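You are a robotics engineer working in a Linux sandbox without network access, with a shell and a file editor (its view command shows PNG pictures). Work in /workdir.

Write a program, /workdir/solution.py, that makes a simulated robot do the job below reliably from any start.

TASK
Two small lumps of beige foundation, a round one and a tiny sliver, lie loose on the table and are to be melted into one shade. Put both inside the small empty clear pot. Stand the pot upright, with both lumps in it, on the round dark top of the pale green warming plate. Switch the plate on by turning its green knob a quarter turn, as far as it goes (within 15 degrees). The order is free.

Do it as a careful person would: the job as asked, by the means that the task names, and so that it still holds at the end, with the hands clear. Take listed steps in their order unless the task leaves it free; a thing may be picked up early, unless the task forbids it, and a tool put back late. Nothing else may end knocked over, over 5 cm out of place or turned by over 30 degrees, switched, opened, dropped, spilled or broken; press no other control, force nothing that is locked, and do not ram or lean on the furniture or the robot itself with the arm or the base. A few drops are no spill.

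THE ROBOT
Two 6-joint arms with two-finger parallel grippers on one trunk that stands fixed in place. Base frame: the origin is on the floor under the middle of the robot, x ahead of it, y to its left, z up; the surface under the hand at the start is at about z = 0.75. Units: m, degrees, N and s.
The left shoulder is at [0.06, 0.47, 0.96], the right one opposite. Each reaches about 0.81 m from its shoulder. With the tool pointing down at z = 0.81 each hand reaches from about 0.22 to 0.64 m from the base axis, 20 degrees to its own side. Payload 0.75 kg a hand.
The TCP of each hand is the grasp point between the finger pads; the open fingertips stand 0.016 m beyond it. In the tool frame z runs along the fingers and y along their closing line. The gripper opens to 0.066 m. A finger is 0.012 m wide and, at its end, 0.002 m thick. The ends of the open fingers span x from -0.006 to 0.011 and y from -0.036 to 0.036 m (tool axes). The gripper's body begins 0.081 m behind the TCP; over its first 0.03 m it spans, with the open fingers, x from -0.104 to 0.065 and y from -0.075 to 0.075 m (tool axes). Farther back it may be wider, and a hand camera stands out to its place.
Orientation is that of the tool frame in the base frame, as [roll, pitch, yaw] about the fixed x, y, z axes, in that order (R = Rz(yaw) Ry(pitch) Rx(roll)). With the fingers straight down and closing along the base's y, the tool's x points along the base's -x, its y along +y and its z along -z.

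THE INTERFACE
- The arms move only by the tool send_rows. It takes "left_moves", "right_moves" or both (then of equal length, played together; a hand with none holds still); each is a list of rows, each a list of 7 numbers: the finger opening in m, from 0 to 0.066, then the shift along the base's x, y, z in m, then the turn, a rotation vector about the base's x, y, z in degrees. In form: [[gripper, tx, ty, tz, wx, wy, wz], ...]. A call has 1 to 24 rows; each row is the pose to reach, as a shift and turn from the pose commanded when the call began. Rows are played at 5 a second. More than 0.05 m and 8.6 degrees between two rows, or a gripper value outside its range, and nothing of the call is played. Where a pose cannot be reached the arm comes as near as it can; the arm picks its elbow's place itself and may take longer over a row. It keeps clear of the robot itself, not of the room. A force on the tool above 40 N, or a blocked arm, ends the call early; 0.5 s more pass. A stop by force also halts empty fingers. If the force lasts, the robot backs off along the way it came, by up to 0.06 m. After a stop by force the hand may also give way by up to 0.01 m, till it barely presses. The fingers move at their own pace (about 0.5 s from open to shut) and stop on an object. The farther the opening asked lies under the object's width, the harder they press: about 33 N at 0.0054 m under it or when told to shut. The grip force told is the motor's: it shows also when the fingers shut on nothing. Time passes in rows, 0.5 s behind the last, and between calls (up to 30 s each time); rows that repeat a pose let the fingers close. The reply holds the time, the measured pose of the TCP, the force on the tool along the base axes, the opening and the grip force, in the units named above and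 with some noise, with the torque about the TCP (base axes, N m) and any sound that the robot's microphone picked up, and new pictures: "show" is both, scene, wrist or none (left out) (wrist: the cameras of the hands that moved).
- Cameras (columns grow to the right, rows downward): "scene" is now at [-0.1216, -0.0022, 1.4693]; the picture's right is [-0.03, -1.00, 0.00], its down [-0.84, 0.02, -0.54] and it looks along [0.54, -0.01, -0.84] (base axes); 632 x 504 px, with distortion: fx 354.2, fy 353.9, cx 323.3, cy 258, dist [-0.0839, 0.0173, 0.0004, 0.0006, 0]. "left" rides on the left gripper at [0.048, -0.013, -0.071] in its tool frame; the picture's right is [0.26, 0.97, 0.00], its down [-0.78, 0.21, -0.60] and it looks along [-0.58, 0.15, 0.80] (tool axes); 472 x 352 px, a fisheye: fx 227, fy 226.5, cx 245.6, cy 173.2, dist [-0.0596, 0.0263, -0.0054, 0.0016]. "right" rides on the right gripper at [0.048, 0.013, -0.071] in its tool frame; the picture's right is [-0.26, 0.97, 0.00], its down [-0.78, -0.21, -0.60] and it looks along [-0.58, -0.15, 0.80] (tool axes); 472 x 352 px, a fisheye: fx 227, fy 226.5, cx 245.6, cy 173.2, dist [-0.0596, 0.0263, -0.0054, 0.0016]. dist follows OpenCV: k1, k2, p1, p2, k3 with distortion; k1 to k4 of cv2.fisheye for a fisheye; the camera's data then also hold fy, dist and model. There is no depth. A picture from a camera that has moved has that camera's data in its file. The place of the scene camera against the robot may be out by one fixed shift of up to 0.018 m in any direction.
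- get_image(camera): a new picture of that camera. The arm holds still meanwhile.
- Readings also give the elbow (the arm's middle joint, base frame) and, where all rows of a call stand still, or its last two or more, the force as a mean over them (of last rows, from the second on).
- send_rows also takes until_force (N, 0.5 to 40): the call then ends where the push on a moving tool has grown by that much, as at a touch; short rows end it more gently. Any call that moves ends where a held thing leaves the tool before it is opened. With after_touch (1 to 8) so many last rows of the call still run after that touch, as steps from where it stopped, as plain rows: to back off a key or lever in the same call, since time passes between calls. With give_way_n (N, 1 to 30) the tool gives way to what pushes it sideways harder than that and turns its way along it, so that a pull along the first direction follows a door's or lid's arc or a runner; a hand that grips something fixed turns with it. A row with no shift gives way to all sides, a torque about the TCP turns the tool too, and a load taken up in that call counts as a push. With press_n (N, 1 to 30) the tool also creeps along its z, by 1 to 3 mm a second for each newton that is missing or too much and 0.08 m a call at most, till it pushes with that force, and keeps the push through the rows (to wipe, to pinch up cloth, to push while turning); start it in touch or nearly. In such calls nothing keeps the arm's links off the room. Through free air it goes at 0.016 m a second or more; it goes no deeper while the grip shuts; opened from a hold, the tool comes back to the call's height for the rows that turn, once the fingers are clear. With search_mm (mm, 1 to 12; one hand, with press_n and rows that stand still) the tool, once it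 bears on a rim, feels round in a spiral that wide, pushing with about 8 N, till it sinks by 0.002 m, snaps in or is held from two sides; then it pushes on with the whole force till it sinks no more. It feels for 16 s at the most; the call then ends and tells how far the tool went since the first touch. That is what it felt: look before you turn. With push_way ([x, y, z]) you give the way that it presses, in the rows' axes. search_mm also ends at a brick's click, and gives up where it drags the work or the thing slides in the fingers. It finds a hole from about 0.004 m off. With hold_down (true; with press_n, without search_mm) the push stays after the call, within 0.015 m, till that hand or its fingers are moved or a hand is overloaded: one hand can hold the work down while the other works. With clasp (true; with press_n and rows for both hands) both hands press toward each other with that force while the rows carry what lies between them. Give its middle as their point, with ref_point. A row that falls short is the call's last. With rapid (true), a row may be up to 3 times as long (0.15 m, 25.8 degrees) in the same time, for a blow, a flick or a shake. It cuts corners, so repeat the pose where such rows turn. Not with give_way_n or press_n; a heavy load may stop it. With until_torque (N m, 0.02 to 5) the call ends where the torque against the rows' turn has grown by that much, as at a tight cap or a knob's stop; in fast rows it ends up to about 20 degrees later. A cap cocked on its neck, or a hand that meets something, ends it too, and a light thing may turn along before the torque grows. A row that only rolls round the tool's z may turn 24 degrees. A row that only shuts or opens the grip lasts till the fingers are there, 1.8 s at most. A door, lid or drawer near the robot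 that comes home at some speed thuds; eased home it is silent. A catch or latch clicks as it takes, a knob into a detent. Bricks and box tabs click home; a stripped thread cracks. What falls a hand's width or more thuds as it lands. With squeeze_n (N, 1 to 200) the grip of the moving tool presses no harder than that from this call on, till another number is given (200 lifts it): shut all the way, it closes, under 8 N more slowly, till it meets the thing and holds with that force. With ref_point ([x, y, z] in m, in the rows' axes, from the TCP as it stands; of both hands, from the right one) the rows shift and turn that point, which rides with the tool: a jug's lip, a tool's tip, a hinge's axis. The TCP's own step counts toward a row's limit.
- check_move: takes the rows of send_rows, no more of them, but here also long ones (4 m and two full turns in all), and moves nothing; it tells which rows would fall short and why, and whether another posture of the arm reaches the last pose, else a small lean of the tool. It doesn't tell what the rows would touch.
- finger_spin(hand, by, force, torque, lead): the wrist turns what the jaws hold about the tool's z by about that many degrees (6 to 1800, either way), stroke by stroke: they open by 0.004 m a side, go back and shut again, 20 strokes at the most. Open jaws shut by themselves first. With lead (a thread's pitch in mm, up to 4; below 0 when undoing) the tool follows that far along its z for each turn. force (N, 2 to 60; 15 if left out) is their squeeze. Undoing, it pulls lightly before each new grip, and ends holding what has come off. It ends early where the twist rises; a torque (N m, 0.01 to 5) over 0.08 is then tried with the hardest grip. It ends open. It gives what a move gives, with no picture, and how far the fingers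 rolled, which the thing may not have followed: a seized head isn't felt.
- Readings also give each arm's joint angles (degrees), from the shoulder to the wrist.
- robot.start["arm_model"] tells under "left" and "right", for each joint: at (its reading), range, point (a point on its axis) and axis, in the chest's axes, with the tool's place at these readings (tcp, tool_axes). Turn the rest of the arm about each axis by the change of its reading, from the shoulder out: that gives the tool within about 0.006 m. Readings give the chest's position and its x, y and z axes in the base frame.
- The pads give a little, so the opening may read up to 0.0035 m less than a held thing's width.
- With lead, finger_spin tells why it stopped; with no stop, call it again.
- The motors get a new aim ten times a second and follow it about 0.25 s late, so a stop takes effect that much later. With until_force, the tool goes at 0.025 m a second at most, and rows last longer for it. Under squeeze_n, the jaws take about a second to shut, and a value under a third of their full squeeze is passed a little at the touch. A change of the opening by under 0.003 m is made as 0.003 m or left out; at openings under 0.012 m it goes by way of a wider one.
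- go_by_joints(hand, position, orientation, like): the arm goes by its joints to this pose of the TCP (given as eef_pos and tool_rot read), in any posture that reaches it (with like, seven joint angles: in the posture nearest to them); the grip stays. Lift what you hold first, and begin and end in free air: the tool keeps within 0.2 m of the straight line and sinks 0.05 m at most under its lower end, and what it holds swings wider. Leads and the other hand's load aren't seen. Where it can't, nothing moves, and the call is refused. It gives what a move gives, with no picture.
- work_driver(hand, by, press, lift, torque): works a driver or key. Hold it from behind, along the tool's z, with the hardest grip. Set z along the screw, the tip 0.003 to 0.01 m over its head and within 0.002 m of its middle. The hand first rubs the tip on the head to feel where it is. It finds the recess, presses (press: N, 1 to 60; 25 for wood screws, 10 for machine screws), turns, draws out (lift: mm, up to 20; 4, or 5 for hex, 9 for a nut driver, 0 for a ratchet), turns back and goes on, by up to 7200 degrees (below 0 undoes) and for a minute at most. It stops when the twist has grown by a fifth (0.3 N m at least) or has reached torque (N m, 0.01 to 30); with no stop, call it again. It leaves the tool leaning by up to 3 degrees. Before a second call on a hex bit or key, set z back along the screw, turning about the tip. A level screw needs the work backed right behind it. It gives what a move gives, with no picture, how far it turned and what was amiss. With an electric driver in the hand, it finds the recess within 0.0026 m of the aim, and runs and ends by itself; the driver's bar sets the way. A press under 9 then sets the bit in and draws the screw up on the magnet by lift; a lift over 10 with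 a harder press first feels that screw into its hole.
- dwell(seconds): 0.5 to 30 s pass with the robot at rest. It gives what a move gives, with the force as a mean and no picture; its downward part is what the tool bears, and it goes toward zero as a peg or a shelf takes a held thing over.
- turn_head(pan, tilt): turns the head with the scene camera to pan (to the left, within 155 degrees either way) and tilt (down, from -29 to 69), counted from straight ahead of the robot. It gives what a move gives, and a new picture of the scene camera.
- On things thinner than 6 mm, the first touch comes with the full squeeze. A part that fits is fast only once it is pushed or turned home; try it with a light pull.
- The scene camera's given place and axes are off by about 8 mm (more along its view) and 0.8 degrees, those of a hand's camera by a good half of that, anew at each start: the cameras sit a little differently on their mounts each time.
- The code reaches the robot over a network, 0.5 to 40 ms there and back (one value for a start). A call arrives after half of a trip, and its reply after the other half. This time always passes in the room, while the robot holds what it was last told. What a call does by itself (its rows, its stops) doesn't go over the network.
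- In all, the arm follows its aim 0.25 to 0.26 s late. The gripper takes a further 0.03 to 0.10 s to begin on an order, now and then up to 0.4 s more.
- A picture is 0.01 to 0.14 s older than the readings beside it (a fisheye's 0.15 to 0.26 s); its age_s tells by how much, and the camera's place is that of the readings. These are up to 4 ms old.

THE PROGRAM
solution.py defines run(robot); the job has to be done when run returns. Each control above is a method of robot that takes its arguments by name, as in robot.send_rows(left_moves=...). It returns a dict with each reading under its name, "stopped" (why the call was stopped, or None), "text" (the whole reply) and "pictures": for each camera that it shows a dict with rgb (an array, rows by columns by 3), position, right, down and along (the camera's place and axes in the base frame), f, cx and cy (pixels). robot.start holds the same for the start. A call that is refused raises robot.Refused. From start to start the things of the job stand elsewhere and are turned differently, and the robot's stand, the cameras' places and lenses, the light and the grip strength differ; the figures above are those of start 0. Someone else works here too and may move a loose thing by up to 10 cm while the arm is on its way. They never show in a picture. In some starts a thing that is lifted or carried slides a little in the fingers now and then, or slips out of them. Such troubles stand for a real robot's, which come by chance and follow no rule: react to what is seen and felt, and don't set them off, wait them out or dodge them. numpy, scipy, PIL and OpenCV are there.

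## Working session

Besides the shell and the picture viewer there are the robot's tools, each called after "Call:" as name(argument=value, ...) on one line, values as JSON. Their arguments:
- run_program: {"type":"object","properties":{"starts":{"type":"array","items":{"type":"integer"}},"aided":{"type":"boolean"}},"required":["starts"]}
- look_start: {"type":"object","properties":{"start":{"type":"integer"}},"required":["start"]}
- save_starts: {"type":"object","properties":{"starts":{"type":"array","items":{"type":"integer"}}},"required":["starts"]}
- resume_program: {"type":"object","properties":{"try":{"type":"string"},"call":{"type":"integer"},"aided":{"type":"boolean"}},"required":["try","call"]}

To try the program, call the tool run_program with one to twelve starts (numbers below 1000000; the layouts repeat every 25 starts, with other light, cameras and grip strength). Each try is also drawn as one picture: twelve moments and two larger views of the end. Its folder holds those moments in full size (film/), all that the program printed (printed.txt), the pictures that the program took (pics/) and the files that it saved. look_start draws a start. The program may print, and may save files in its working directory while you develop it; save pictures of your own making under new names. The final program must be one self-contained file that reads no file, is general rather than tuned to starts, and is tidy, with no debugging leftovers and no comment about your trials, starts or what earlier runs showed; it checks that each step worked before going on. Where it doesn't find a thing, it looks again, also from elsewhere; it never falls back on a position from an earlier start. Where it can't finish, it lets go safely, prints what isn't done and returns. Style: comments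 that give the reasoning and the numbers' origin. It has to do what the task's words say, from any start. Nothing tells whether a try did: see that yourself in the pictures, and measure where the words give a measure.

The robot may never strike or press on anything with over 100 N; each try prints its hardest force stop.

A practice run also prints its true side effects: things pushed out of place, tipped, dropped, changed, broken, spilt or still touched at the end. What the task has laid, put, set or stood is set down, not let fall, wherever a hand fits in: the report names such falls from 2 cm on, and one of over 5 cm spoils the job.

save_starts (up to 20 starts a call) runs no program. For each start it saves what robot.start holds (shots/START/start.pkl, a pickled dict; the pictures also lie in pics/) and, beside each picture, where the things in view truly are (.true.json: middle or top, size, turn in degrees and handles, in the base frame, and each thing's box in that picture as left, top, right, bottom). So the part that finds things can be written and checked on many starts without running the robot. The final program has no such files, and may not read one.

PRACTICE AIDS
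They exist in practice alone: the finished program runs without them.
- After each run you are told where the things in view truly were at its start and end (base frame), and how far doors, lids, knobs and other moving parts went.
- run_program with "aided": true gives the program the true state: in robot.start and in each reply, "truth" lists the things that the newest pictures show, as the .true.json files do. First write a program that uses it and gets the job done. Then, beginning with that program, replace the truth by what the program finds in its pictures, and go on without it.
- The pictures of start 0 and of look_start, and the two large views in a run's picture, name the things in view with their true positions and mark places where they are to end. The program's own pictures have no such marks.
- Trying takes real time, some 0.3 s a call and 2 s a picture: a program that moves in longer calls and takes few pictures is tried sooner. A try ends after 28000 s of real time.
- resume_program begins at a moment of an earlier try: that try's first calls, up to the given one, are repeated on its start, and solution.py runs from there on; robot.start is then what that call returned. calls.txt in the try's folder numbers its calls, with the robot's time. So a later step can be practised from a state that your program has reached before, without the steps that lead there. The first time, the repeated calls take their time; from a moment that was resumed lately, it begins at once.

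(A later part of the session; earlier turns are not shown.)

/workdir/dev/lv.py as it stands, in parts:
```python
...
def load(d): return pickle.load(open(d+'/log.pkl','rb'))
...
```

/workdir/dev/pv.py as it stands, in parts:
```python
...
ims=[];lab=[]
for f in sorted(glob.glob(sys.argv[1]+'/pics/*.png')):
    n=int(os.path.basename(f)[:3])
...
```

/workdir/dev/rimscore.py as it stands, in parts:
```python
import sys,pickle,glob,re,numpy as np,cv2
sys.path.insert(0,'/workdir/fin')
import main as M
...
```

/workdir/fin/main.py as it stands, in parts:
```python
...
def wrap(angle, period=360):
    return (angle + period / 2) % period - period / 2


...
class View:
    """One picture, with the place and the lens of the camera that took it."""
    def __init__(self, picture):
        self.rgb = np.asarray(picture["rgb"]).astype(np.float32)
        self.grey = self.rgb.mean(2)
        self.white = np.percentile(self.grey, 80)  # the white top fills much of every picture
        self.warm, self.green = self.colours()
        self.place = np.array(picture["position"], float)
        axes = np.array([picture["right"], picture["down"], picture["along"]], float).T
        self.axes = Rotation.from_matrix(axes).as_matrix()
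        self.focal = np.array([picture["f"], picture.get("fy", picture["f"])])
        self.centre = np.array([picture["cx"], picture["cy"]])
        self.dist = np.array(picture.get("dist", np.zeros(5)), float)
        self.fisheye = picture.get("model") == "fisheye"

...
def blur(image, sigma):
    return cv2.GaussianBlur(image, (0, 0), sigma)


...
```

```bash
cd /workdir && cat > dev/pv2.py <<'EOF'
"""pv2.py OUT RUN...: per run, the views of the pot with the sliver in it, with both lumps in it, and the last one"""
import sys,glob,cv2,os,json,numpy as np
sys.path.insert(0,'/workdir/fin')
import main as M
rows=[]
for run in sys.argv[2:]:
    fs=[f for f in sorted(glob.glob(run+'/pics/*.png')) if 'scene' not in f][2:]
    js=[json.load(open(f[:-3]+'json')) for f in fs]
    # the side views of look_into_pot: two successive pictures with a big change of heading, low down
    hd=[np.degrees(np.arctan2(j['right'][1],j['right'][0])) for j in js]
    pairs=[i for i in range(14,len(fs)-1) if abs(M.wrap(hd[i+1]-hd[i]))>75 and abs(js[i]['position'][2]-js[i+1]['position'][2])<0.02 and js[i-1]['position'][2]-js[i]['position'][2]>0.02]
    pick=[k for i in pairs[-2:] for k in (i-1,i,i+1)]+[len(fs)-1]
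    tiles=[]
    for k in pick:
        rgb=cv2.imread(fs[k])[:,:,::-1]
        v=M.View(dict(js[k],rgb=rgb))
        yy,xx=np.mgrid[:rgb.shape[0],:rgb.shape[1]]
        w=M.blur(np.clip(v.warm,0,0.12).astype(np.float32),2)-M.blur(np.clip(v.warm,0,0.12).astype(np.float32),14)
        w=w*np.exp(-((xx-250)**2+(yy-110)**2)/2/70**2)
        y,x=np.unravel_index(np.argmax(w),w.shape)
        r=42
        t=cv2.getRectSubPix(np.ascontiguousarray(rgb),(2*r,2*r),(float(x),float(y)))
        t=cv2.resize(t,(190,190),interpolation=cv2.INTER_CUBIC)
        cv2.putText(t,run[-3:]+':'+os.path.basename(fs[k])[:3],(2,14),0,0.5,(255,0,0),1)
        tiles.append(t)
    while len(tiles)<7: tiles.append(np.zeros((190,190,3),np.uint8))
    rows.append(np.hstack(tiles))
cv2.imwrite(sys.argv[1],np.vstack(rows)[:,:,::-1])
EOF
python dev/pv2.py dev/va.png runs/057_start30[0-5] && python dev/pv2.py dev/vb.png runs/057_start30[6-9] runs/057_start31[01]
```

```text
(no output)
```

View /workdir/dev/va.png

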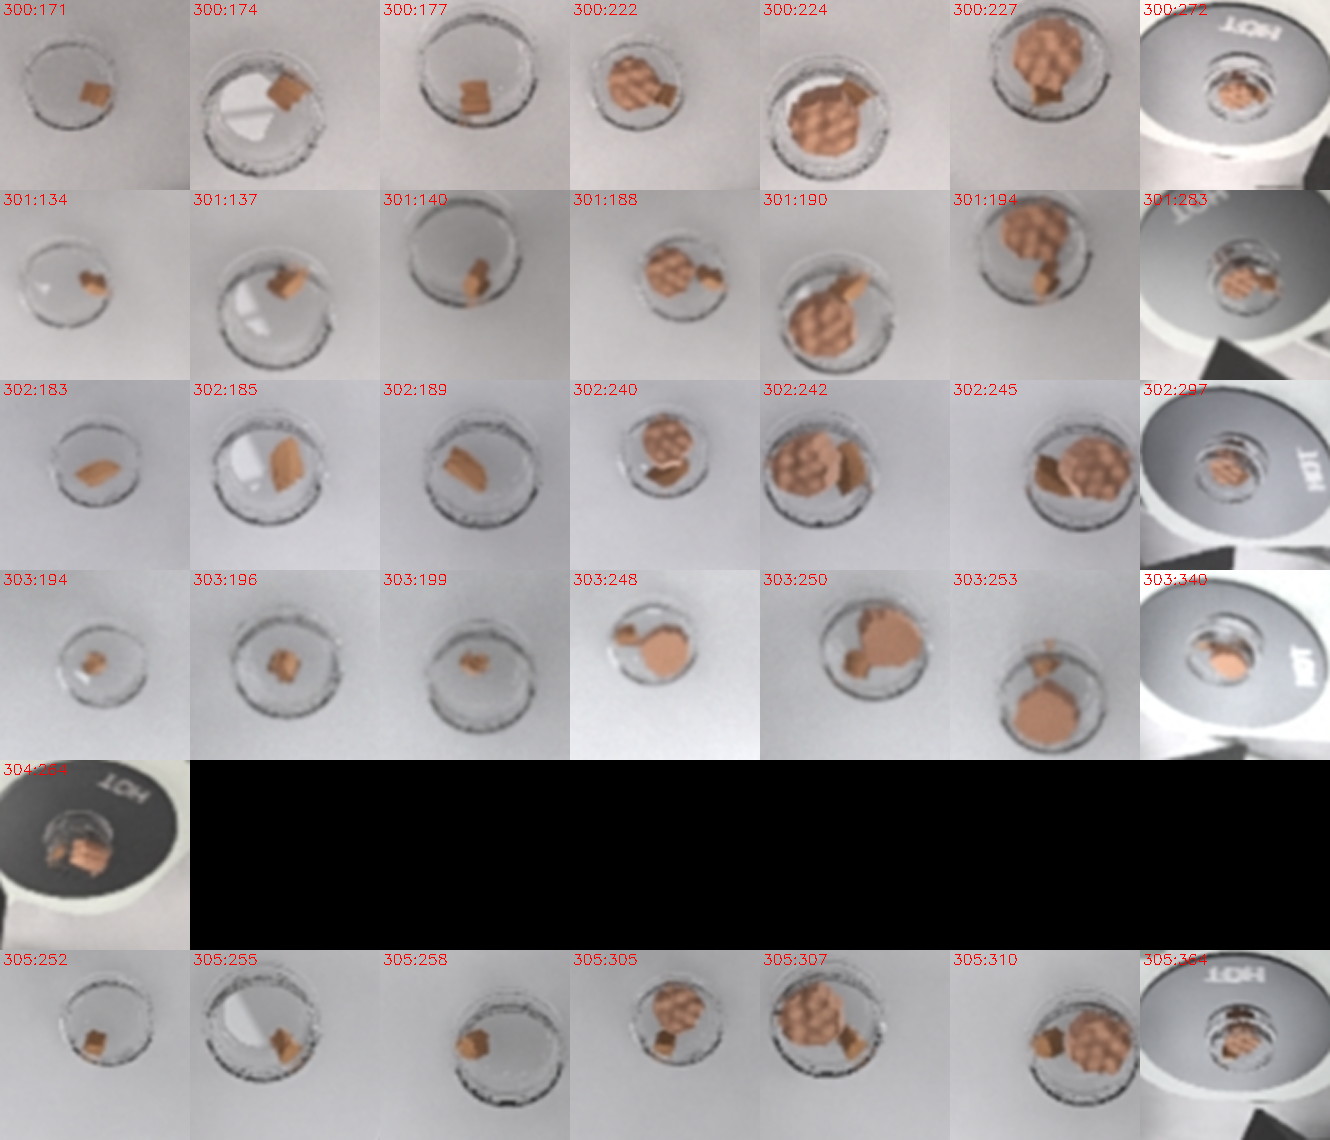

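View /workdir/dev/vb.png

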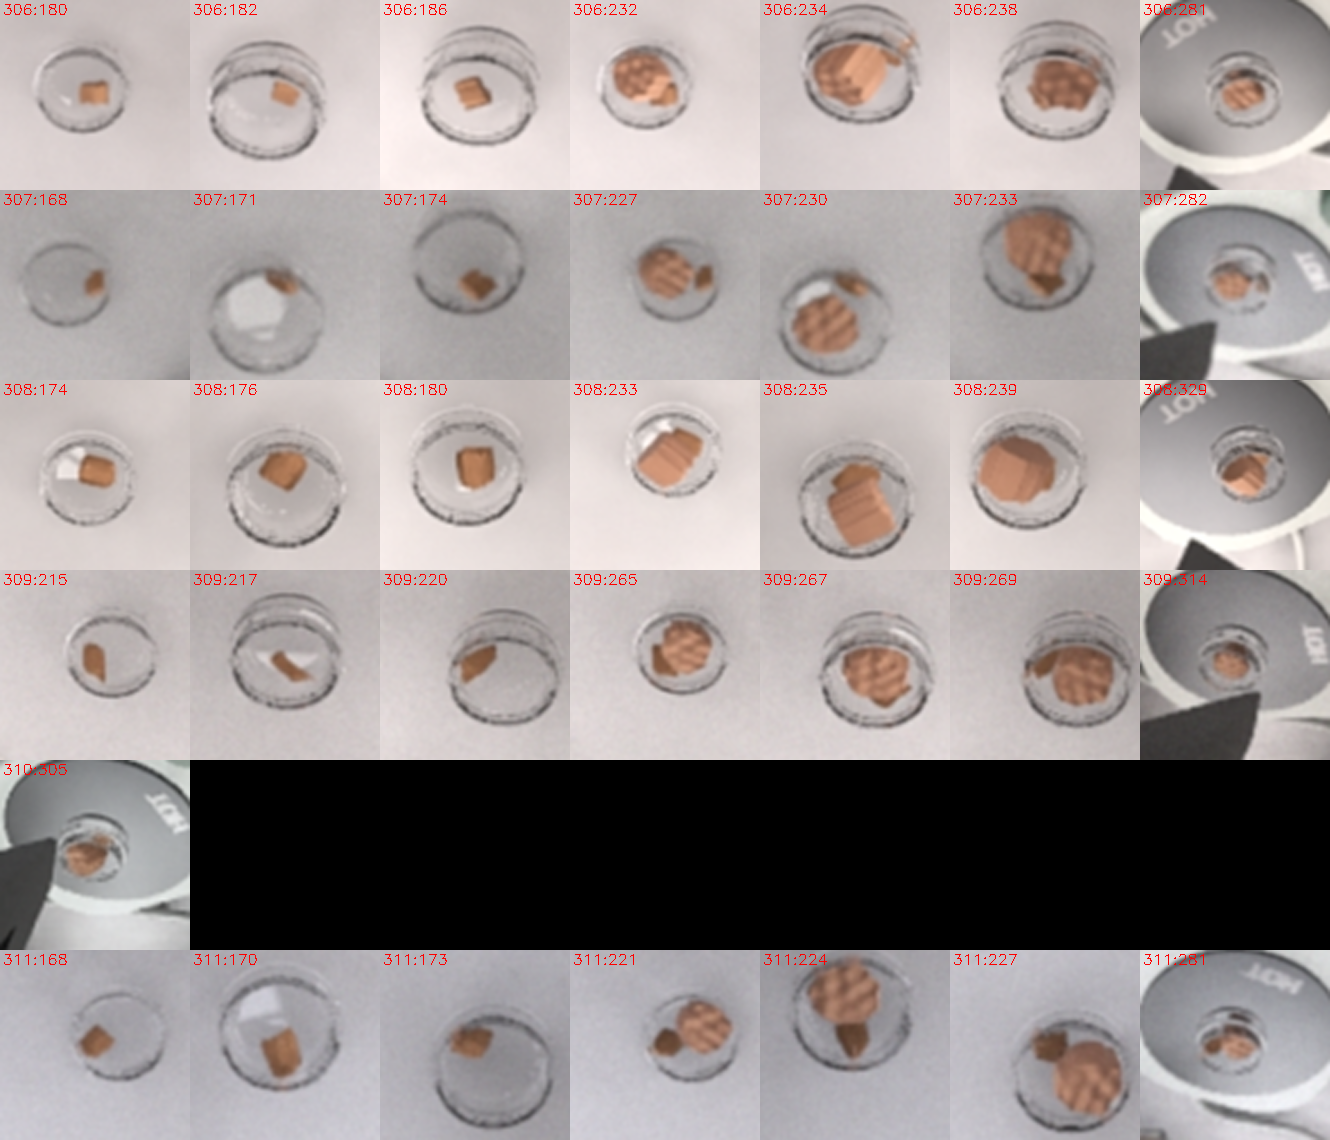

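```bash
cd /workdir && sed -i 's/>75 and/>35 and/' dev/pv2.py && python dev/pv2.py dev/va.png runs/057_start304 runs/057_start310; grep -n -i -E "stop|force" runs/057_start307/calls.txt | head
```

```text
(no output)
```

View /workdir/dev/va.png

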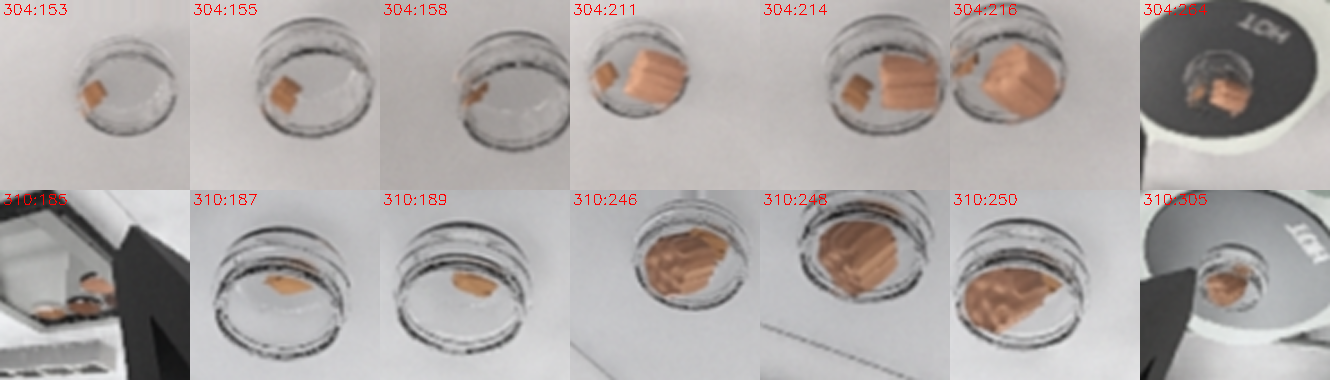

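Call:
run_program(starts=[312,313,314,315,316,317,318,319,320,321,322,323])

```text
start 312: the program ran to its end; ended at 327 s after 234 calls; force stops 0; side effects: none; picture: runs/058_start312/film.png
truly, at the start (base frame, m): sample pot middle [0.426, 0.019, 0.758], turned 76.0 degrees; sand foundation piece middle [0.289, 0.02, 0.756]; warming plate top [0.649, 0.225, 0.774], turned -103.0 degrees; warming plate knob middle [0.579, 0.208, 0.779], turned to 0.0 degrees (shut 0.0, open 90.0); foundation brush middle [0.435, 0.203, 0.757], turned 88.0 degrees; small lip brush middle [0.465, 0.191, 0.754], turned 93.0 degrees; warming plate middle [0.636, 0.228, 0.762], turned -103.0 degrees; metal tamper middle [0.525, 0.12, 0.775], turned -90.0 degrees; green cosmetic spatula middle [0.489, -0.067, 0.756], turned 6.0 degrees; brush cup middle [0.75, 0.38, 0.795], turned -90.0 degrees; warming plate cord middle [0.798, 0.263, 0.757]
truly, at the end (base frame, m): sample pot middle [0.65, 0.213, 0.783], turned 104.0 degrees; sand foundation piece middle [0.652, 0.21, 0.783]; warming plate top [0.653, 0.214, 0.774], turned -105.0 degrees; warming plate knob middle [0.583, 0.2, 0.779], turned to 90.0 degrees (shut 0.0, open 90.0); foundation brush middle [0.435, 0.203, 0.757], turned 88.0 degrees; small lip brush middle [0.465, 0.191, 0.754], turned 93.0 degrees; cocoa foundation stick middle [0.63, -0.456, 0.784], turned 90.0 degrees; chestnut foundation stick middle [0.627, -0.415, 0.784], turned 90.0 degrees; amber foundation stick middle [0.623, -0.379, 0.784], turned 90.0 degrees; toffee foundation stick middle [0.617, -0.344, 0.784], turned 90.0 degrees
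truly, parts that move: warming plate knob turns from 0 (shut) to 90 (open) degrees: 0 at the start, 0 to 90 on the way, 90 at the end; palette lid turns from 0 (shut) to 175 (open) degrees: -0 at the start, -0 to -0 on the way, -0 at the end; sand foundation slides from 0 (shut) to 15 (open) mm: -0 at the start, -0 to -0 on the way, -0 at the end; top organiser drawer slides from 0 (shut) to 90 (open) mm: 0 at the start, 0 to 0 on the way, 0 at the end; middle organiser drawer slides from 0 (shut) to 90 (open) mm: 0 at the start, 0 to 0 on the way, 0 at the end; bottom organiser drawer slides from 0 (shut) to 90 (open) mm: 0 at the start, 0 to 0 on the way, 0 at the end

start 313: the program ran to its end; ended at 312 s after 221 calls; force stops 0; side effects: none; picture: runs/058_start313/film.png
truly, at the start (base frame, m): almond foundation piece middle [0.269, 0.15, 0.753]; sample pot middle [0.383, 0.228, 0.758], turned 61.0 degrees; sand foundation piece middle [0.289, 0.07, 0.756]; warming plate top [0.604, 0.334, 0.774], turned -69.0 degrees; warming plate knob middle [0.556, 0.281, 0.779], turned to 0.0 degrees (shut 0.0, open 90.0); green cosmetic spatula middle [0.489, -0.017, 0.756], turned 6.0 degrees; foundation brush middle [0.435, 0.253, 0.757], turned 88.0 degrees; small lip brush middle [0.466, 0.24, 0.754], turned 93.0 degrees; metal tamper middle [0.525, 0.17, 0.775], turned -90.0 degrees; warming plate middle [0.592, 0.329, 0.762], turned -69.0 degrees; white work board middle [0.57, -0.195, 0.751], turned -88.0 degrees; palette lid middle [0.64, -0.05, 0.762], turned to -0.0 degrees (shut 0.0, open 175.0); sand foundation stick middle [0.613, -0.178, 0.784], turned 90.0 degrees; black makeup palette middle [0.64, -0.05, 0.756],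 turned -89.0 degrees; almond foundation middle [0.616, -0.22, 0.797], slid to -0.0 (shut 0.0, open 0.015)
truly, at the end (base frame, m): sample pot middle [0.599, 0.332, 0.783], turned 67.0 degrees; sand foundation piece middle [0.595, 0.33, 0.785]; warming plate top [0.604, 0.332, 0.774], turned -69.0 degrees; warming plate knob middle [0.556, 0.279, 0.779], turned to 90.0 degrees (shut 0.0, open 90.0); foundation brush middle [0.435, 0.253, 0.757], turned 88.0 degrees; small lip brush middle [0.466, 0.24, 0.754], turned 93.0 degrees; cocoa foundation stick middle [0.63, -0.406, 0.784], turned 90.0 degrees; black hand towel middle [0.582, -0.618, 0.757], its own corners [[0.452, -0.454, 0.755], [0.453, -0.761, 0.755], [0.461, -0.757, 0.76], [0.463, -0.453, 0.76]], 53% lying open
truly, parts that move: warming plate knob turns from 0 (shut) to 90 (open) degrees: 0 at the start, 0 to 90 on the way, 90 at the end; palette lid turns from 0 (shut) to 175 (open) degrees: -0 at the start, -0 to -0 on the way, -0 at the end; almond foundation slides from 0 (shut) to 15 (open) mm: -0 at the start, -0 to -0 on the way, -0 at the end; sand foundation slides from 0 (shut) to 15 (open) mm: -0 at the start, -0 to -0 on the way, -0 at the end; top organiser drawer slides from 0 (shut) to 90 (open) mm: 0 at the start, 0 to 0 on the way, 0 at the end; middle organiser drawer slides from 0 (shut) to 90 (open) mm: 0 at the start, 0 to 0 on the way, 0 at the end; bottom organiser drawer slides from 0 (shut) to 90 (open) mm: 0 at the start, 0 to 0 on the way, 0 at the end

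start 314: the program ran to its end; ended at 342 s after 232 calls; force stops 0; side effects: none; picture: runs/058_start314/film.png
truly, at the start (base frame, m): almond foundation piece middle [0.319, 0.15, 0.753]; sample pot middle [0.285, 0.199, 0.758], turned 172.0 degrees; sand foundation piece middle [0.339, 0.07, 0.756]; warming plate top [0.706, 0.251, 0.774], turned -103.0 degrees; warming plate knob middle [0.637, 0.234, 0.779], turned to 0.0 degrees (shut 0.0, open 90.0); green cosmetic spatula middle [0.539, -0.017, 0.756], turned 6.0 degrees; metal tamper middle [0.575, 0.17, 0.775], turned -90.0 degrees; foundation brush middle [0.485, 0.253, 0.757], turned 88.0 degrees; small lip brush middle [0.516, 0.24, 0.754], turned 93.0 degrees; white work board middle [0.62, -0.195, 0.751], turned -88.0 degrees; palette lid middle [0.69, -0.05, 0.762], turned to -0.0 degrees (shut 0.0, open 175.0); black makeup palette middle [0.69, -0.05, 0.756], turned -89.0 degrees; sand foundation stick middle [0.663, -0.178, 0.784], turned 90.0 degrees; sand cream pan middle [0.712, -0.023, 0.756], turned -90.0 degrees; almond foundation stick middle [0.666, -0.22, 0.784], turned 90.0 degrees; cocoa cream pan middle [0.741, -0.021, 0.756], turned -90.0 degrees
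truly, at the end (base frame, m): sample pot middle [0.704, 0.245, 0.783], turned -155.0 degrees; sand foundation piece middle [0.7, 0.243, 0.783]; warming plate top [0.706, 0.25, 0.774], turned -106.0 degrees; warming plate knob middle [0.636, 0.237, 0.779], turned to 90.0 degrees (shut 0.0, open 90.0); foundation brush middle [0.485, 0.253, 0.757], turned 88.0 degrees; small lip brush middle [0.516, 0.24, 0.754], turned 93.0 degrees
truly, parts that move: warming plate knob turns from 0 (shut) to 90 (open) degrees: 0 at the start, 0 to 90 on the way, 90 at the end; palette lid turns from 0 (shut) to 175 (open) degrees: -0 at the start, -0 to -0 on the way, -0 at the end; sand foundation slides from 0 (shut) to 15 (open) mm: -0 at the start, -0 to -0 on the way, -0 at the end; top organiser drawer slides from 0 (shut) to 90 (open) mm: 0 at the start, 0 to 0 on the way, 0 at the end; middle organiser drawer slides from 0 (shut) to 90 (open) mm: 0 at the start, 0 to 0 on the way, 0 at the end; bottom organiser drawer slides from 0 (shut) to 90 (open) mm: 0 at the start, 0 to 0 on the way, 0 at the end

start 315: the program ran to its end; ended at 389 s after 266 calls; force stops 0; side effects: none; picture: runs/058_start315/film.png
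truly, at the start (base frame, m): almond foundation piece middle [0.269, 0.1, 0.753]; sample pot middle [0.377, 0.152, 0.758], turned 158.0 degrees; sand foundation piece middle [0.289, 0.02, 0.756]; warming plate top [0.769, 0.229, 0.774], turned -160.0 degrees; warming plate knob middle [0.716, 0.278, 0.779], turned to 0.0 degrees (shut 0.0, open 90.0); foundation brush middle [0.435, 0.203, 0.757], turned 88.0 degrees; small lip brush middle [0.465, 0.191, 0.754], turned 93.0 degrees; green cosmetic spatula middle [0.489, -0.067, 0.756], turned 6.0 degrees; metal tamper middle [0.525, 0.12, 0.775], turned -90.0 degrees
truly, at the end (base frame, m): sample pot middle [0.758, 0.233, 0.783], turned -174.0 degrees; sand foundation piece middle [0.758, 0.231, 0.784]; warming plate top [0.767, 0.229, 0.774], turned -161.0 degrees; warming plate knob middle [0.717, 0.279, 0.779], turned to 89.9 degrees (shut 0.0, open 90.0); foundation brush middle [0.435, 0.203, 0.757], turned 88.0 degrees; cocoa foundation stick middle [0.63, -0.456, 0.784], turned 90.0 degrees; chestnut foundation stick middle [0.627, -0.415, 0.784], turned 90.0 degrees; small lip brush middle [0.465, 0.191, 0.754], turned 93.0 degrees; amber foundation stick middle [0.623, -0.379, 0.784], turned 90.0 degrees; toffee foundation stick middle [0.617, -0.344, 0.784], turned 90.0 degrees
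truly, parts that move: warming plate knob turns from 0 (shut) to 90 (open) degrees: 0 at the start, 0 to 90 on the way, 89.9 at the end; palette lid turns from 0 (shut) to 175 (open) degrees: -0 at the start, -0 to -0 on the way, -0 at the end; sand stick twist base turns from 0 (shut) to 900 (open) degrees: -0 at the start, -0 to -0 on the way, -0 at the end; top organiser drawer slides from 0 (shut) to 90 (open) mm: 0 at the start, 0 to 0 on the way, 0 at the end; middle organiser drawer slides from 0 (shut) to 90 (open) mm: 0 at the start, 0 to 0 on the way, 0 at the end; bottom organiser drawer slides from 0 (shut) to 90 (open) mm: 0 at the start, 0 to 0 on the way, 0 at the end

start 316: the program ran to its end; ended at 323 s after 222 calls; force stops 0; side effects: none; picture: runs/058_start316/film.png
truly, at the start (base frame, m): almond foundation piece middle [0.269, 0.1, 0.753]; sample pot middle [0.388, 0.052, 0.758], turned -162.0 degrees; sand foundation piece middle [0.289, 0.02, 0.756]; warming plate top [0.713, 0.237, 0.774], turned -86.0 degrees; warming plate knob middle [0.652, 0.2, 0.779], turned to 0.0 degrees (shut 0.0, open 90.0); green cosmetic spatula middle [0.489, -0.067, 0.756], turned 6.0 degrees; foundation brush middle [0.435, 0.203, 0.757], turned 88.0 degrees; small lip brush middle [0.466, 0.19, 0.754], turned 93.0 degrees; metal tamper middle [0.525, 0.12, 0.775], turned -90.0 degrees; sand foundation middle [0.613, -0.228, 0.797], slid to -0.0 (shut 0.0, open 0.015); white work board middle [0.57, -0.245, 0.751], turned -88.0 degrees; sand foundation stick middle [0.613, -0.228, 0.784], turned 90.0 degrees; palette lid middle [0.64, -0.1, 0.762], turned to -0.0 degrees (shut 0.0, open 175.0); black makeup palette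 middle [0.64, -0.1, 0.756], turned -89.0 degrees; almond foundation middle [0.616, -0.27, 0.797], slid to -0.0 (shut 0.0, open 0.015); sand cream pan middle [0.662, -0.073, 0.756], turned -90.0 degrees
truly, at the end (base frame, m): sample pot middle [0.711, 0.236, 0.783], turned -132.0 degrees; sand foundation piece middle [0.711, 0.231, 0.783]; warming plate top [0.712, 0.238, 0.774], turned -87.0 degrees; warming plate knob middle [0.65, 0.204, 0.779], turned to 89.5 degrees (shut 0.0, open 90.0); foundation brush middle [0.435, 0.203, 0.757], turned 88.0 degrees; small lip brush middle [0.466, 0.19, 0.754], turned 93.0 degrees; cocoa foundation stick middle [0.63, -0.456, 0.784], turned 90.0 degrees; chestnut foundation stick middle [0.626, -0.415, 0.784], turned 90.0 degrees; amber foundation stick middle [0.623, -0.379, 0.784], turned 90.0 degrees; toffee foundation stick middle [0.617, -0.344, 0.784], turned 90.0 degrees
truly, parts that move: warming plate knob turns from 0 (shut) to 90 (open) degrees: 0 at the start, 0 to 89.5 on the way, 89.5 at the end; sand foundation slides from 0 (shut) to 15 (open) mm: -0 at the start, -0 to -0 on the way, -0 at the end; palette lid turns from 0 (shut) to 175 (open) degrees: -0 at the start, -0 to -0 on the way, -0 at the end; almond foundation slides from 0 (shut) to 15 (open) mm: -0 at the start, -0 to -0 on the way, -0 at the end; sand stick twist base turns from 0 (shut) to 900 (open) degrees: -0 at the start, -0 to -0 on the way, -0 at the end; top organiser drawer slides from 0 (shut) to 90 (open) mm: 0 at the start, 0 to 0 on the way, 0 at the end; middle organiser drawer slides from 0 (shut) to 90 (open) mm: 0 at the start, 0 to 0 on the way, 0 at the end; bottom organiser drawer slides from 0 (shut) to 90 (open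) mm: 0 at the start, 0 to 0 on the way, 0 at the end

start 317: the program ran to its end; ended at 527 s after 376 calls; force stops 0; side effects: none; picture: runs/058_start317/film.png
truly, at the start (base frame, m): sample pot middle [0.334, 0.078, 0.758], turned 110.0 degrees; sand foundation piece middle [0.339, 0.02, 0.756]; warming plate top [0.719, 0.198, 0.774], turned -111.0 degrees; warming plate knob middle [0.648, 0.191, 0.779], turned to 0.0 degrees (shut 0.0, open 90.0); foundation brush middle [0.485, 0.203, 0.757], turned 88.0 degrees; small lip brush middle [0.516, 0.19, 0.754], turned 93.0 degrees; metal tamper middle [0.575, 0.12, 0.775], turned -90.0 degrees; green cosmetic spatula middle [0.539, -0.067, 0.756], turned 6.0 degrees
truly, at the end (base frame, m): sample pot middle [0.721, 0.198, 0.783], turned 148.0 degrees; sand foundation piece middle [0.721, 0.193, 0.783]; warming plate top [0.723, 0.196, 0.774], turned -114.0 degrees; warming plate knob middle [0.652, 0.193, 0.779], turned to 90.0 degrees (shut 0.0, open 90.0); foundation brush middle [0.485, 0.203, 0.757], turned 88.0 degrees
truly, parts that move: warming plate knob turns from 0 (shut) to 90 (open) degrees: 0 at the start, 0 to 90 on the way, 90 at the end; palette lid turns from 0 (shut) to 175 (open) degrees: -0 at the start, -0 to -0 on the way, -0 at the end; sand stick twist base turns from 0 (shut) to 900 (open) degrees: -0 at the start, -0 to -0 on the way, -0 at the end; top organiser drawer slides from 0 (shut) to 90 (open) mm: 0 at the start, 0 to 0 on the way, 0 at the end; middle organiser drawer slides from 0 (shut) to 90 (open) mm: 0 at the start, 0 to 0 on the way, 0 at the end; bottom organiser drawer slides from 0 (shut) to 90 (open) mm: 0 at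 the start, 0 to 0 on the way, 0 at the end; sand foundation slides from 0 (shut) to 15 (open) mm: -0 at the start, -0 to -0 on the way, -0 at the end
Setback: did not come up with the fingers: sliver
Setback: did not come up with the fingers: sliver

start 318: the program ran to its end; ended at 428 s after 292 calls; force stops 0; side effects: none; picture: runs/058_start318/film.png
truly, at the start (base frame, m): almond foundation piece middle [0.269, 0.1, 0.753]; sample pot middle [0.331, 0.134, 0.758], turned 93.0 degrees; sand foundation piece middle [0.289, 0.02, 0.756]; warming plate top [0.769, 0.229, 0.774], turned -74.0 degrees; warming plate knob middle [0.716, 0.18, 0.779], turned to 0.0 degrees (shut 0.0, open 90.0); green cosmetic spatula middle [0.489, -0.067, 0.756], turned 6.0 degrees; metal tamper middle [0.525, 0.12, 0.775], turned -90.0 degrees; foundation brush middle [0.435, 0.203, 0.757], turned 88.0 degrees; small lip brush middle [0.465, 0.191, 0.754], turned 93.0 degrees; palette lid middle [0.64, -0.1, 0.762], turned to -0.0 degrees (shut 0.0, open 175.0); black makeup palette middle [0.64, -0.1, 0.756], turned -89.0 degrees
truly, at the end (base frame, m): sample pot middle [0.753, 0.226, 0.783], turned 115.0 degrees; sand foundation piece middle [0.751, 0.225, 0.783]; warming plate top [0.762, 0.223, 0.774], turned -82.0 degrees; warming plate knob middle [0.703, 0.183, 0.779], turned to 90.0 degrees (shut 0.0, open 90.0); foundation brush middle [0.435, 0.203, 0.757], turned 88.0 degrees; chestnut foundation stick middle [0.627, -0.415, 0.784], turned 90.0 degrees; cocoa foundation stick middle [0.63, -0.456, 0.784], turned 90.0 degrees; small lip brush middle [0.465, 0.191, 0.754], turned 93.0 degrees; amber foundation stick middle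 [0.623, -0.379, 0.784], turned 90.0 degrees; toffee foundation stick middle [0.617, -0.344, 0.784], turned 90.0 degrees
truly, parts that move: warming plate knob turns from 0 (shut) to 90 (open) degrees: 0 at the start, 0 to 90 on the way, 90 at the end; palette lid turns from 0 (shut) to 175 (open) degrees: -0 at the start, -0 to -0 on the way, -0 at the end; sand stick twist base turns from 0 (shut) to 900 (open) degrees: -0 at the start, -0 to -0 on the way, -0 at the end; top organiser drawer slides from 0 (shut) to 90 (open) mm: 0 at the start, 0 to 0 on the way, 0 at the end; middle organiser drawer slides from 0 (shut) to 90 (open) mm: 0 at the start, 0 to 0 on the way, 0 at the end; bottom organiser drawer slides from 0 (shut) to 90 (open) mm: 0 at the start, 0 to 0 on the way, 0 at the end

start 319: the program ran to its end; ended at 337 s after 223 calls; force stops 0; side effects: none; picture: runs/058_start319/film.png
truly, at the start (base frame, m): almond foundation piece middle [0.269, 0.2, 0.753]; sample pot middle [0.328, 0.059, 0.758], turned -141.0 degrees; sand foundation piece middle [0.289, 0.12, 0.756]; warming plate top [0.769, 0.329, 0.774], turned -124.0 degrees; warming plate knob middle [0.698, 0.338, 0.779], turned to 0.0 degrees (shut 0.0, open 90.0); foundation brush middle [0.435, 0.303, 0.757], turned 88.0 degrees; small lip brush middle [0.466, 0.29, 0.754], turned 93.0 degrees; green cosmetic spatula middle [0.489, 0.033, 0.756], turned 6.0 degrees; metal tamper middle [0.525, 0.22, 0.775], turned -90.0 degrees; white work board middle [0.57, -0.145, 0.751], turned -88.0 degrees; sand foundation stick middle [0.613, -0.128, 0.784], turned 90.0 degrees; almond foundation stick middle [0.616, -0.17, 0.784], turned 90.0 degrees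; palette lid middle [0.64, 0.0, 0.762], turned to -0.0 degrees (shut 0.0, open 175.0); black makeup palette middle [0.64, 0.0, 0.756], turned -89.0 degrees; honey foundation stick middle [0.62, -0.21, 0.784], turned 90.0 degrees; brush cup middle [0.75, 0.48, 0.795], turned -90.0 degrees
truly, at the end (base frame, m): sample pot middle [0.764, 0.325, 0.783], turned -96.0 degrees; sand foundation piece middle [0.763, 0.322, 0.784]; warming plate top [0.768, 0.324, 0.774], turned -126.0 degrees; warming plate knob middle [0.698, 0.336, 0.779], turned to 90.0 degrees (shut 0.0, open 90.0); foundation brush middle [0.435, 0.303, 0.757], turned 88.0 degrees; small lip brush middle [0.466, 0.29, 0.754], turned 93.0 degrees; black hand towel middle [0.582, -0.568, 0.757], its own corners [[0.452, -0.404, 0.755], [0.453, -0.711, 0.755], [0.461, -0.707, 0.76], [0.463, -0.403, 0.76]], 53% lying open; metal tamper middle [0.525, 0.22, 0.775], turned -90.0 degrees; white work board middle [0.581, -0.575, 0.751], turned -88.0 degrees; scale cover middle [0.344, -0.85, 0.822], turned to 115.0 degrees (shut 0.0, open 115.0)
truly, parts that move: warming plate knob turns from 0 (shut) to 90 (open) degrees: 0 at the start, 0 to 90 on the way, 90 at the end; palette lid turns from 0 (shut) to 175 (open) degrees: -0 at the start, -0 to -0 on the way, -0 at the end; scale cover turns from 0 (shut) to 115 (open) degrees: 115 at the start, 115 to 115 on the way, 115 at the end; top organiser drawer slides from 0 (shut) to 90 (open) mm: 0 at the start, 0 to 0 on the way, 0 at the end; middle organiser drawer slides from 0 (shut) to 90 (open) mm: 0 at the start, 0 to 0 on the way, 0 at the end; bottom organiser drawer slides from 0 (shut) to 90 (open) mm: 0 at the start, 0 to 0 on the way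, 0 at the end; sand stick twist base turns from 0 (shut) to 900 (open) degrees: -0 at the start, -0 to -0 on the way, -0 at the end

start 320: the program ran to its end; ended at 310 s after 221 calls; force stops 0; side effects: none; picture: runs/058_start320/film.png
truly, at the start (base frame, m): almond foundation piece middle [0.269, 0.15, 0.753]; sample pot middle [0.409, 0.064, 0.758], turned 153.0 degrees; sand foundation piece middle [0.289, 0.07, 0.756]; warming plate top [0.622, 0.286, 0.774], turned -100.0 degrees; warming plate knob middle [0.554, 0.266, 0.779], turned to 0.0 degrees (shut 0.0, open 90.0); foundation brush middle [0.435, 0.253, 0.757], turned 88.0 degrees; small lip brush middle [0.466, 0.24, 0.754], turned 93.0 degrees; green cosmetic spatula middle [0.489, -0.017, 0.756], turned 6.0 degrees; metal tamper middle [0.525, 0.17, 0.775], turned -90.0 degrees; warming plate middle [0.609, 0.288, 0.762], turned -100.0 degrees
truly, at the end (base frame, m): sample pot middle [0.62, 0.276, 0.783], turned -176.0 degrees; sand foundation piece middle [0.618, 0.272, 0.783]; warming plate top [0.626, 0.279, 0.774], turned -103.0 degrees; warming plate knob middle [0.556, 0.263, 0.779], turned to 90.0 degrees (shut 0.0, open 90.0); foundation brush middle [0.435, 0.253, 0.757], turned 88.0 degrees; small lip brush middle [0.466, 0.24, 0.754], turned 93.0 degrees; chestnut foundation middle [0.626, -0.365, 0.797], slid to -0.0 (shut 0.0, open 0.015); black hand towel middle [0.582, -0.618, 0.757], its own corners [[0.452, -0.454, 0.755], [0.453, -0.761, 0.755], [0.461, -0.757, 0.76], [0.463, -0.453, 0.76]], 53% lying open; cocoa foundation stick middle [0.63, -0.406, 0.784], turned 90.0 degrees
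truly, parts that move: warming plate knob turns from 0 (shut) to 90 (open) degrees: 0 at the start, 0 to 90 on the way, 90 at the end; palette lid turns from 0 (shut) to 175 (open) degrees: -0 at the start, -0 to -0 on the way, -0 at the end; sand stick twist base turns from 0 (shut) to 900 (open) degrees: -0 at the start, -0 to -0 on the way, -0 at the end; top organiser drawer slides from 0 (shut) to 90 (open) mm: 0 at the start, 0 to 0 on the way, 0 at the end; sand foundation slides from 0 (shut) to 15 (open) mm: -0 at the start, -0 to -0 on the way, -0 at the end; middle organiser drawer slides from 0 (shut) to 90 (open) mm: 0 at the start, 0 to 0 on the way, 0 at the end; bottom organiser drawer slides from 0 (shut) to 90 (open) mm: 0 at the start, 0 to 0 on the way, 0 at the end; chestnut foundation slides from 0 (shut) to 15 (open) mm: -0 at the start, -0 to -0 on the way, -0 at the end

start 321: the program ran to its end; ended at 369 s after 254 calls; force stops 0; side effects: none; picture: runs/058_start321/film.png
truly, at the start (base frame, m): sample pot middle [0.305, 0.211, 0.758], turned 86.0 degrees; sand foundation piece middle [0.289, 0.02, 0.756]; warming plate top [0.769, 0.229, 0.774], turned -169.0 degrees; warming plate knob middle [0.725, 0.285, 0.779], turned to 0.0 degrees (shut 0.0, open 90.0); foundation brush middle [0.435, 0.203, 0.757], turned 88.0 degrees; green cosmetic spatula middle [0.489, -0.067, 0.756], turned 6.0 degrees; small lip brush middle [0.465, 0.191, 0.754], turned 93.0 degrees; metal tamper middle [0.525, 0.12, 0.775], turned -90.0 degrees; brush cup middle [0.75, 0.38, 0.795], turned -90.0 degrees; palette lid middle [0.64, -0.1, 0.762], turned to -0.0 degrees (shut 0.0, open 175.0); black makeup palette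 middle [0.64, -0.1, 0.756], turned -89.0 degrees; white work board middle [0.57, -0.245, 0.751], turned -88.0 degrees
truly, at the end (base frame, m): sample pot middle [0.769, 0.227, 0.783], turned 112.0 degrees; sand foundation piece middle [0.771, 0.224, 0.785]; warming plate top [0.771, 0.226, 0.774], turned -168.0 degrees; warming plate knob middle [0.726, 0.282, 0.779], turned to 90.0 degrees (shut 0.0, open 90.0); foundation brush middle [0.435, 0.203, 0.757], turned 88.0 degrees; small lip brush middle [0.465, 0.191, 0.754], turned 93.0 degrees; cocoa foundation stick middle [0.63, -0.456, 0.784], turned 90.0 degrees; chestnut foundation stick middle [0.627, -0.415, 0.784], turned 90.0 degrees; amber foundation stick middle [0.623, -0.379, 0.784], turned 90.0 degrees; toffee foundation stick middle [0.617, -0.344, 0.784], turned 90.0 degrees
truly, parts that move: warming plate knob turns from 0 (shut) to 90 (open) degrees: 0 at the start, 0 to 90 on the way, 90 at the end; palette lid turns from 0 (shut) to 175 (open) degrees: -0 at the start, -0 to -0 on the way, -0 at the end; sand foundation slides from 0 (shut) to 15 (open) mm: -0 at the start, -0 to -0 on the way, -0 at the end; top organiser drawer slides from 0 (shut) to 90 (open) mm: 0 at the start, 0 to 0 on the way, 0 at the end; middle organiser drawer slides from 0 (shut) to 90 (open) mm: 0 at the start, 0 to 0 on the way, 0 at the end; bottom organiser drawer slides from 0 (shut) to 90 (open) mm: 0 at the start, 0 to 0 on the way, 0 at the end

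start 322: the program ran to its end; ended at 399 s after 280 calls; force stops 0; side effects: none; picture: runs/058_start322/film.png
truly, at the start (base frame, m): almond foundation piece middle [0.269, 0.05, 0.753]; sample pot middle [0.323, 0.193, 0.758], turned 158.0 degrees; sand foundation piece middle [0.288, -0.03, 0.756]; warming plate top [0.769, 0.179, 0.774], turned -160.0 degrees; warming plate knob middle [0.717, 0.228, 0.779], turned to 0.0 degrees (shut 0.0, open 90.0); foundation brush middle [0.435, 0.153, 0.757], turned 88.0 degrees; green cosmetic spatula middle [0.489, -0.117, 0.756], turned 6.0 degrees; metal tamper middle [0.525, 0.07, 0.775], turned -90.0 degrees; small lip brush middle [0.466, 0.14, 0.754], turned 93.0 degrees; palette lid middle [0.64, -0.15, 0.762], turned to -0.0 degrees (shut 0.0, open 175.0); black makeup palette middle [0.64, -0.15, 0.756], turned -89.0 degrees
truly, at the end (base frame, m): sample pot middle [0.752, 0.187, 0.783], turned 174.0 degrees; sand foundation piece middle [0.749, 0.188, 0.784]; warming plate top [0.751, 0.186, 0.774], turned -159.0 degrees; warming plate knob middle [0.699, 0.234, 0.779], turned to 90.0 degrees (shut 0.0, open 90.0); amber foundation stick middle [0.622, -0.429, 0.784], turned 90.0 degrees; toffee foundation stick middle [0.617, -0.394, 0.784], turned 90.0 degrees; chestnut foundation stick middle [0.626, -0.465, 0.784], turned 90.0 degrees; cocoa foundation stick middle [0.63, -0.506, 0.784], turned 90.0 degrees; honey foundation stick middle [0.62, -0.36, 0.784], turned 90.0 degrees; foundation brush middle [0.435, 0.153, 0.757], turned 88.0 degrees
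truly, parts that move: warming plate knob turns from 0 (shut) to 90 (open) degrees: 0 at the start, 0 to 90 on the way, 90 at the end; palette lid turns from 0 (shut) to 175 (open) degrees: -0 at the start, -0 to -0 on the way, -0 at the end; chestnut foundation slides from 0 (shut) to 15 (open) mm: -0 at the start, -0 to -0 on the way, -0 at the end; cocoa foundation slides from 0 (shut) to 15 (open) mm: -0 at the start, -0 to -0 on the way, -0 at the end; sand stick twist base turns from 0 (shut) to 900 (open) degrees: -0 at the start, -0 to -0 on the way, -0 at the end; sand foundation slides from 0 (shut) to 15 (open) mm: -0 at the start, -0 to -0 on the way, -0 at the end; honey foundation slides from 0 (shut) to 15 (open) mm: -0 at the start, -0 to -0 on the way, -0 at the end; top organiser drawer slides from 0 (shut) to 90 (open) mm: 0 at the start, 0 to 0 on the way, 0 at the end

start 323: the program ran to its end; ended at 411 s after 285 calls; force stops 0; side effects: none; picture: runs/058_start323/film.png
truly, at the start (base frame, m): almond foundation piece middle [0.319, 0.15, 0.753]; sample pot middle [0.337, 0.122, 0.758], turned 38.0 degrees; sand foundation piece middle [0.339, 0.07, 0.756]; warming plate top [0.818, 0.279, 0.774], turned -113.0 degrees; warming plate knob middle [0.747, 0.274, 0.779], turned to 0.0 degrees (shut 0.0, open 90.0); green cosmetic spatula middle [0.539, -0.017, 0.756], turned 6.0 degrees; foundation brush middle [0.485, 0.253, 0.757], turned 88.0 degrees; small lip brush middle [0.516, 0.24, 0.754], turned 93.0 degrees; metal tamper middle [0.575, 0.17, 0.775], turned -90.0 degrees; white work board middle [0.62, -0.195, 0.751], turned -88.0 degrees; sand foundation stick middle [0.663, -0.178, 0.784],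 turned 90.0 degrees; palette lid middle [0.69, -0.05, 0.762], turned to -0.0 degrees (shut 0.0, open 175.0); black makeup palette middle [0.69, -0.05, 0.756], turned -89.0 degrees; almond foundation stick middle [0.666, -0.22, 0.784], turned 90.0 degrees; sand cream pan middle [0.712, -0.023, 0.756], turned -90.0 degrees; honey foundation middle [0.67, -0.26, 0.797], slid to -0.0 (shut 0.0, open 0.015)
truly, at the end (base frame, m): sample pot middle [0.788, 0.288, 0.783], turned 66.0 degrees; sand foundation piece middle [0.791, 0.29, 0.784]; warming plate top [0.792, 0.283, 0.774], turned -124.0 degrees; warming plate knob middle [0.721, 0.292, 0.779], turned to 90.0 degrees (shut 0.0, open 90.0); foundation brush middle [0.485, 0.253, 0.757], turned 88.0 degrees; small lip brush middle [0.516, 0.24, 0.754], turned 93.0 degrees
truly, parts that move: warming plate knob turns from 0 (shut) to 90 (open) degrees: 0 at the start, 0 to 90 on the way, 90 at the end; palette lid turns from 0 (shut) to 175 (open) degrees: -0 at the start, -0 to -0 on the way, -0 at the end; honey foundation slides from 0 (shut) to 15 (open) mm: -0 at the start, -0 to -0 on the way, -0 at the end; sand stick twist base turns from 0 (shut) to 900 (open) degrees: -0 at the start, -0 to -0 on the way, -0 at the end; sand foundation slides from 0 (shut) to 15 (open) mm: -0 at the start, -0 to -0 on the way, -0 at the end; top organiser drawer slides from 0 (shut) to 90 (open) mm: 0 at the start, 0 to 0 on the way, 0 at the end; middle organiser drawer slides from 0 (shut) to 90 (open) mm: 0 at the start, 0 to 0 on the way, 0 at the end; bottom organiser drawer slides from 0 (shut) to 90 (open) mm: 0 at the start, 0 to 0 on the way, 0 at the end
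```

```bash
cd /workdir && python dev/pv2.py dev/va.png runs/058_start31[2-7] && python dev/pv2.py dev/vb.png runs/058_start31[89] runs/058_start32[0-3]
```

```text
(no output)
```

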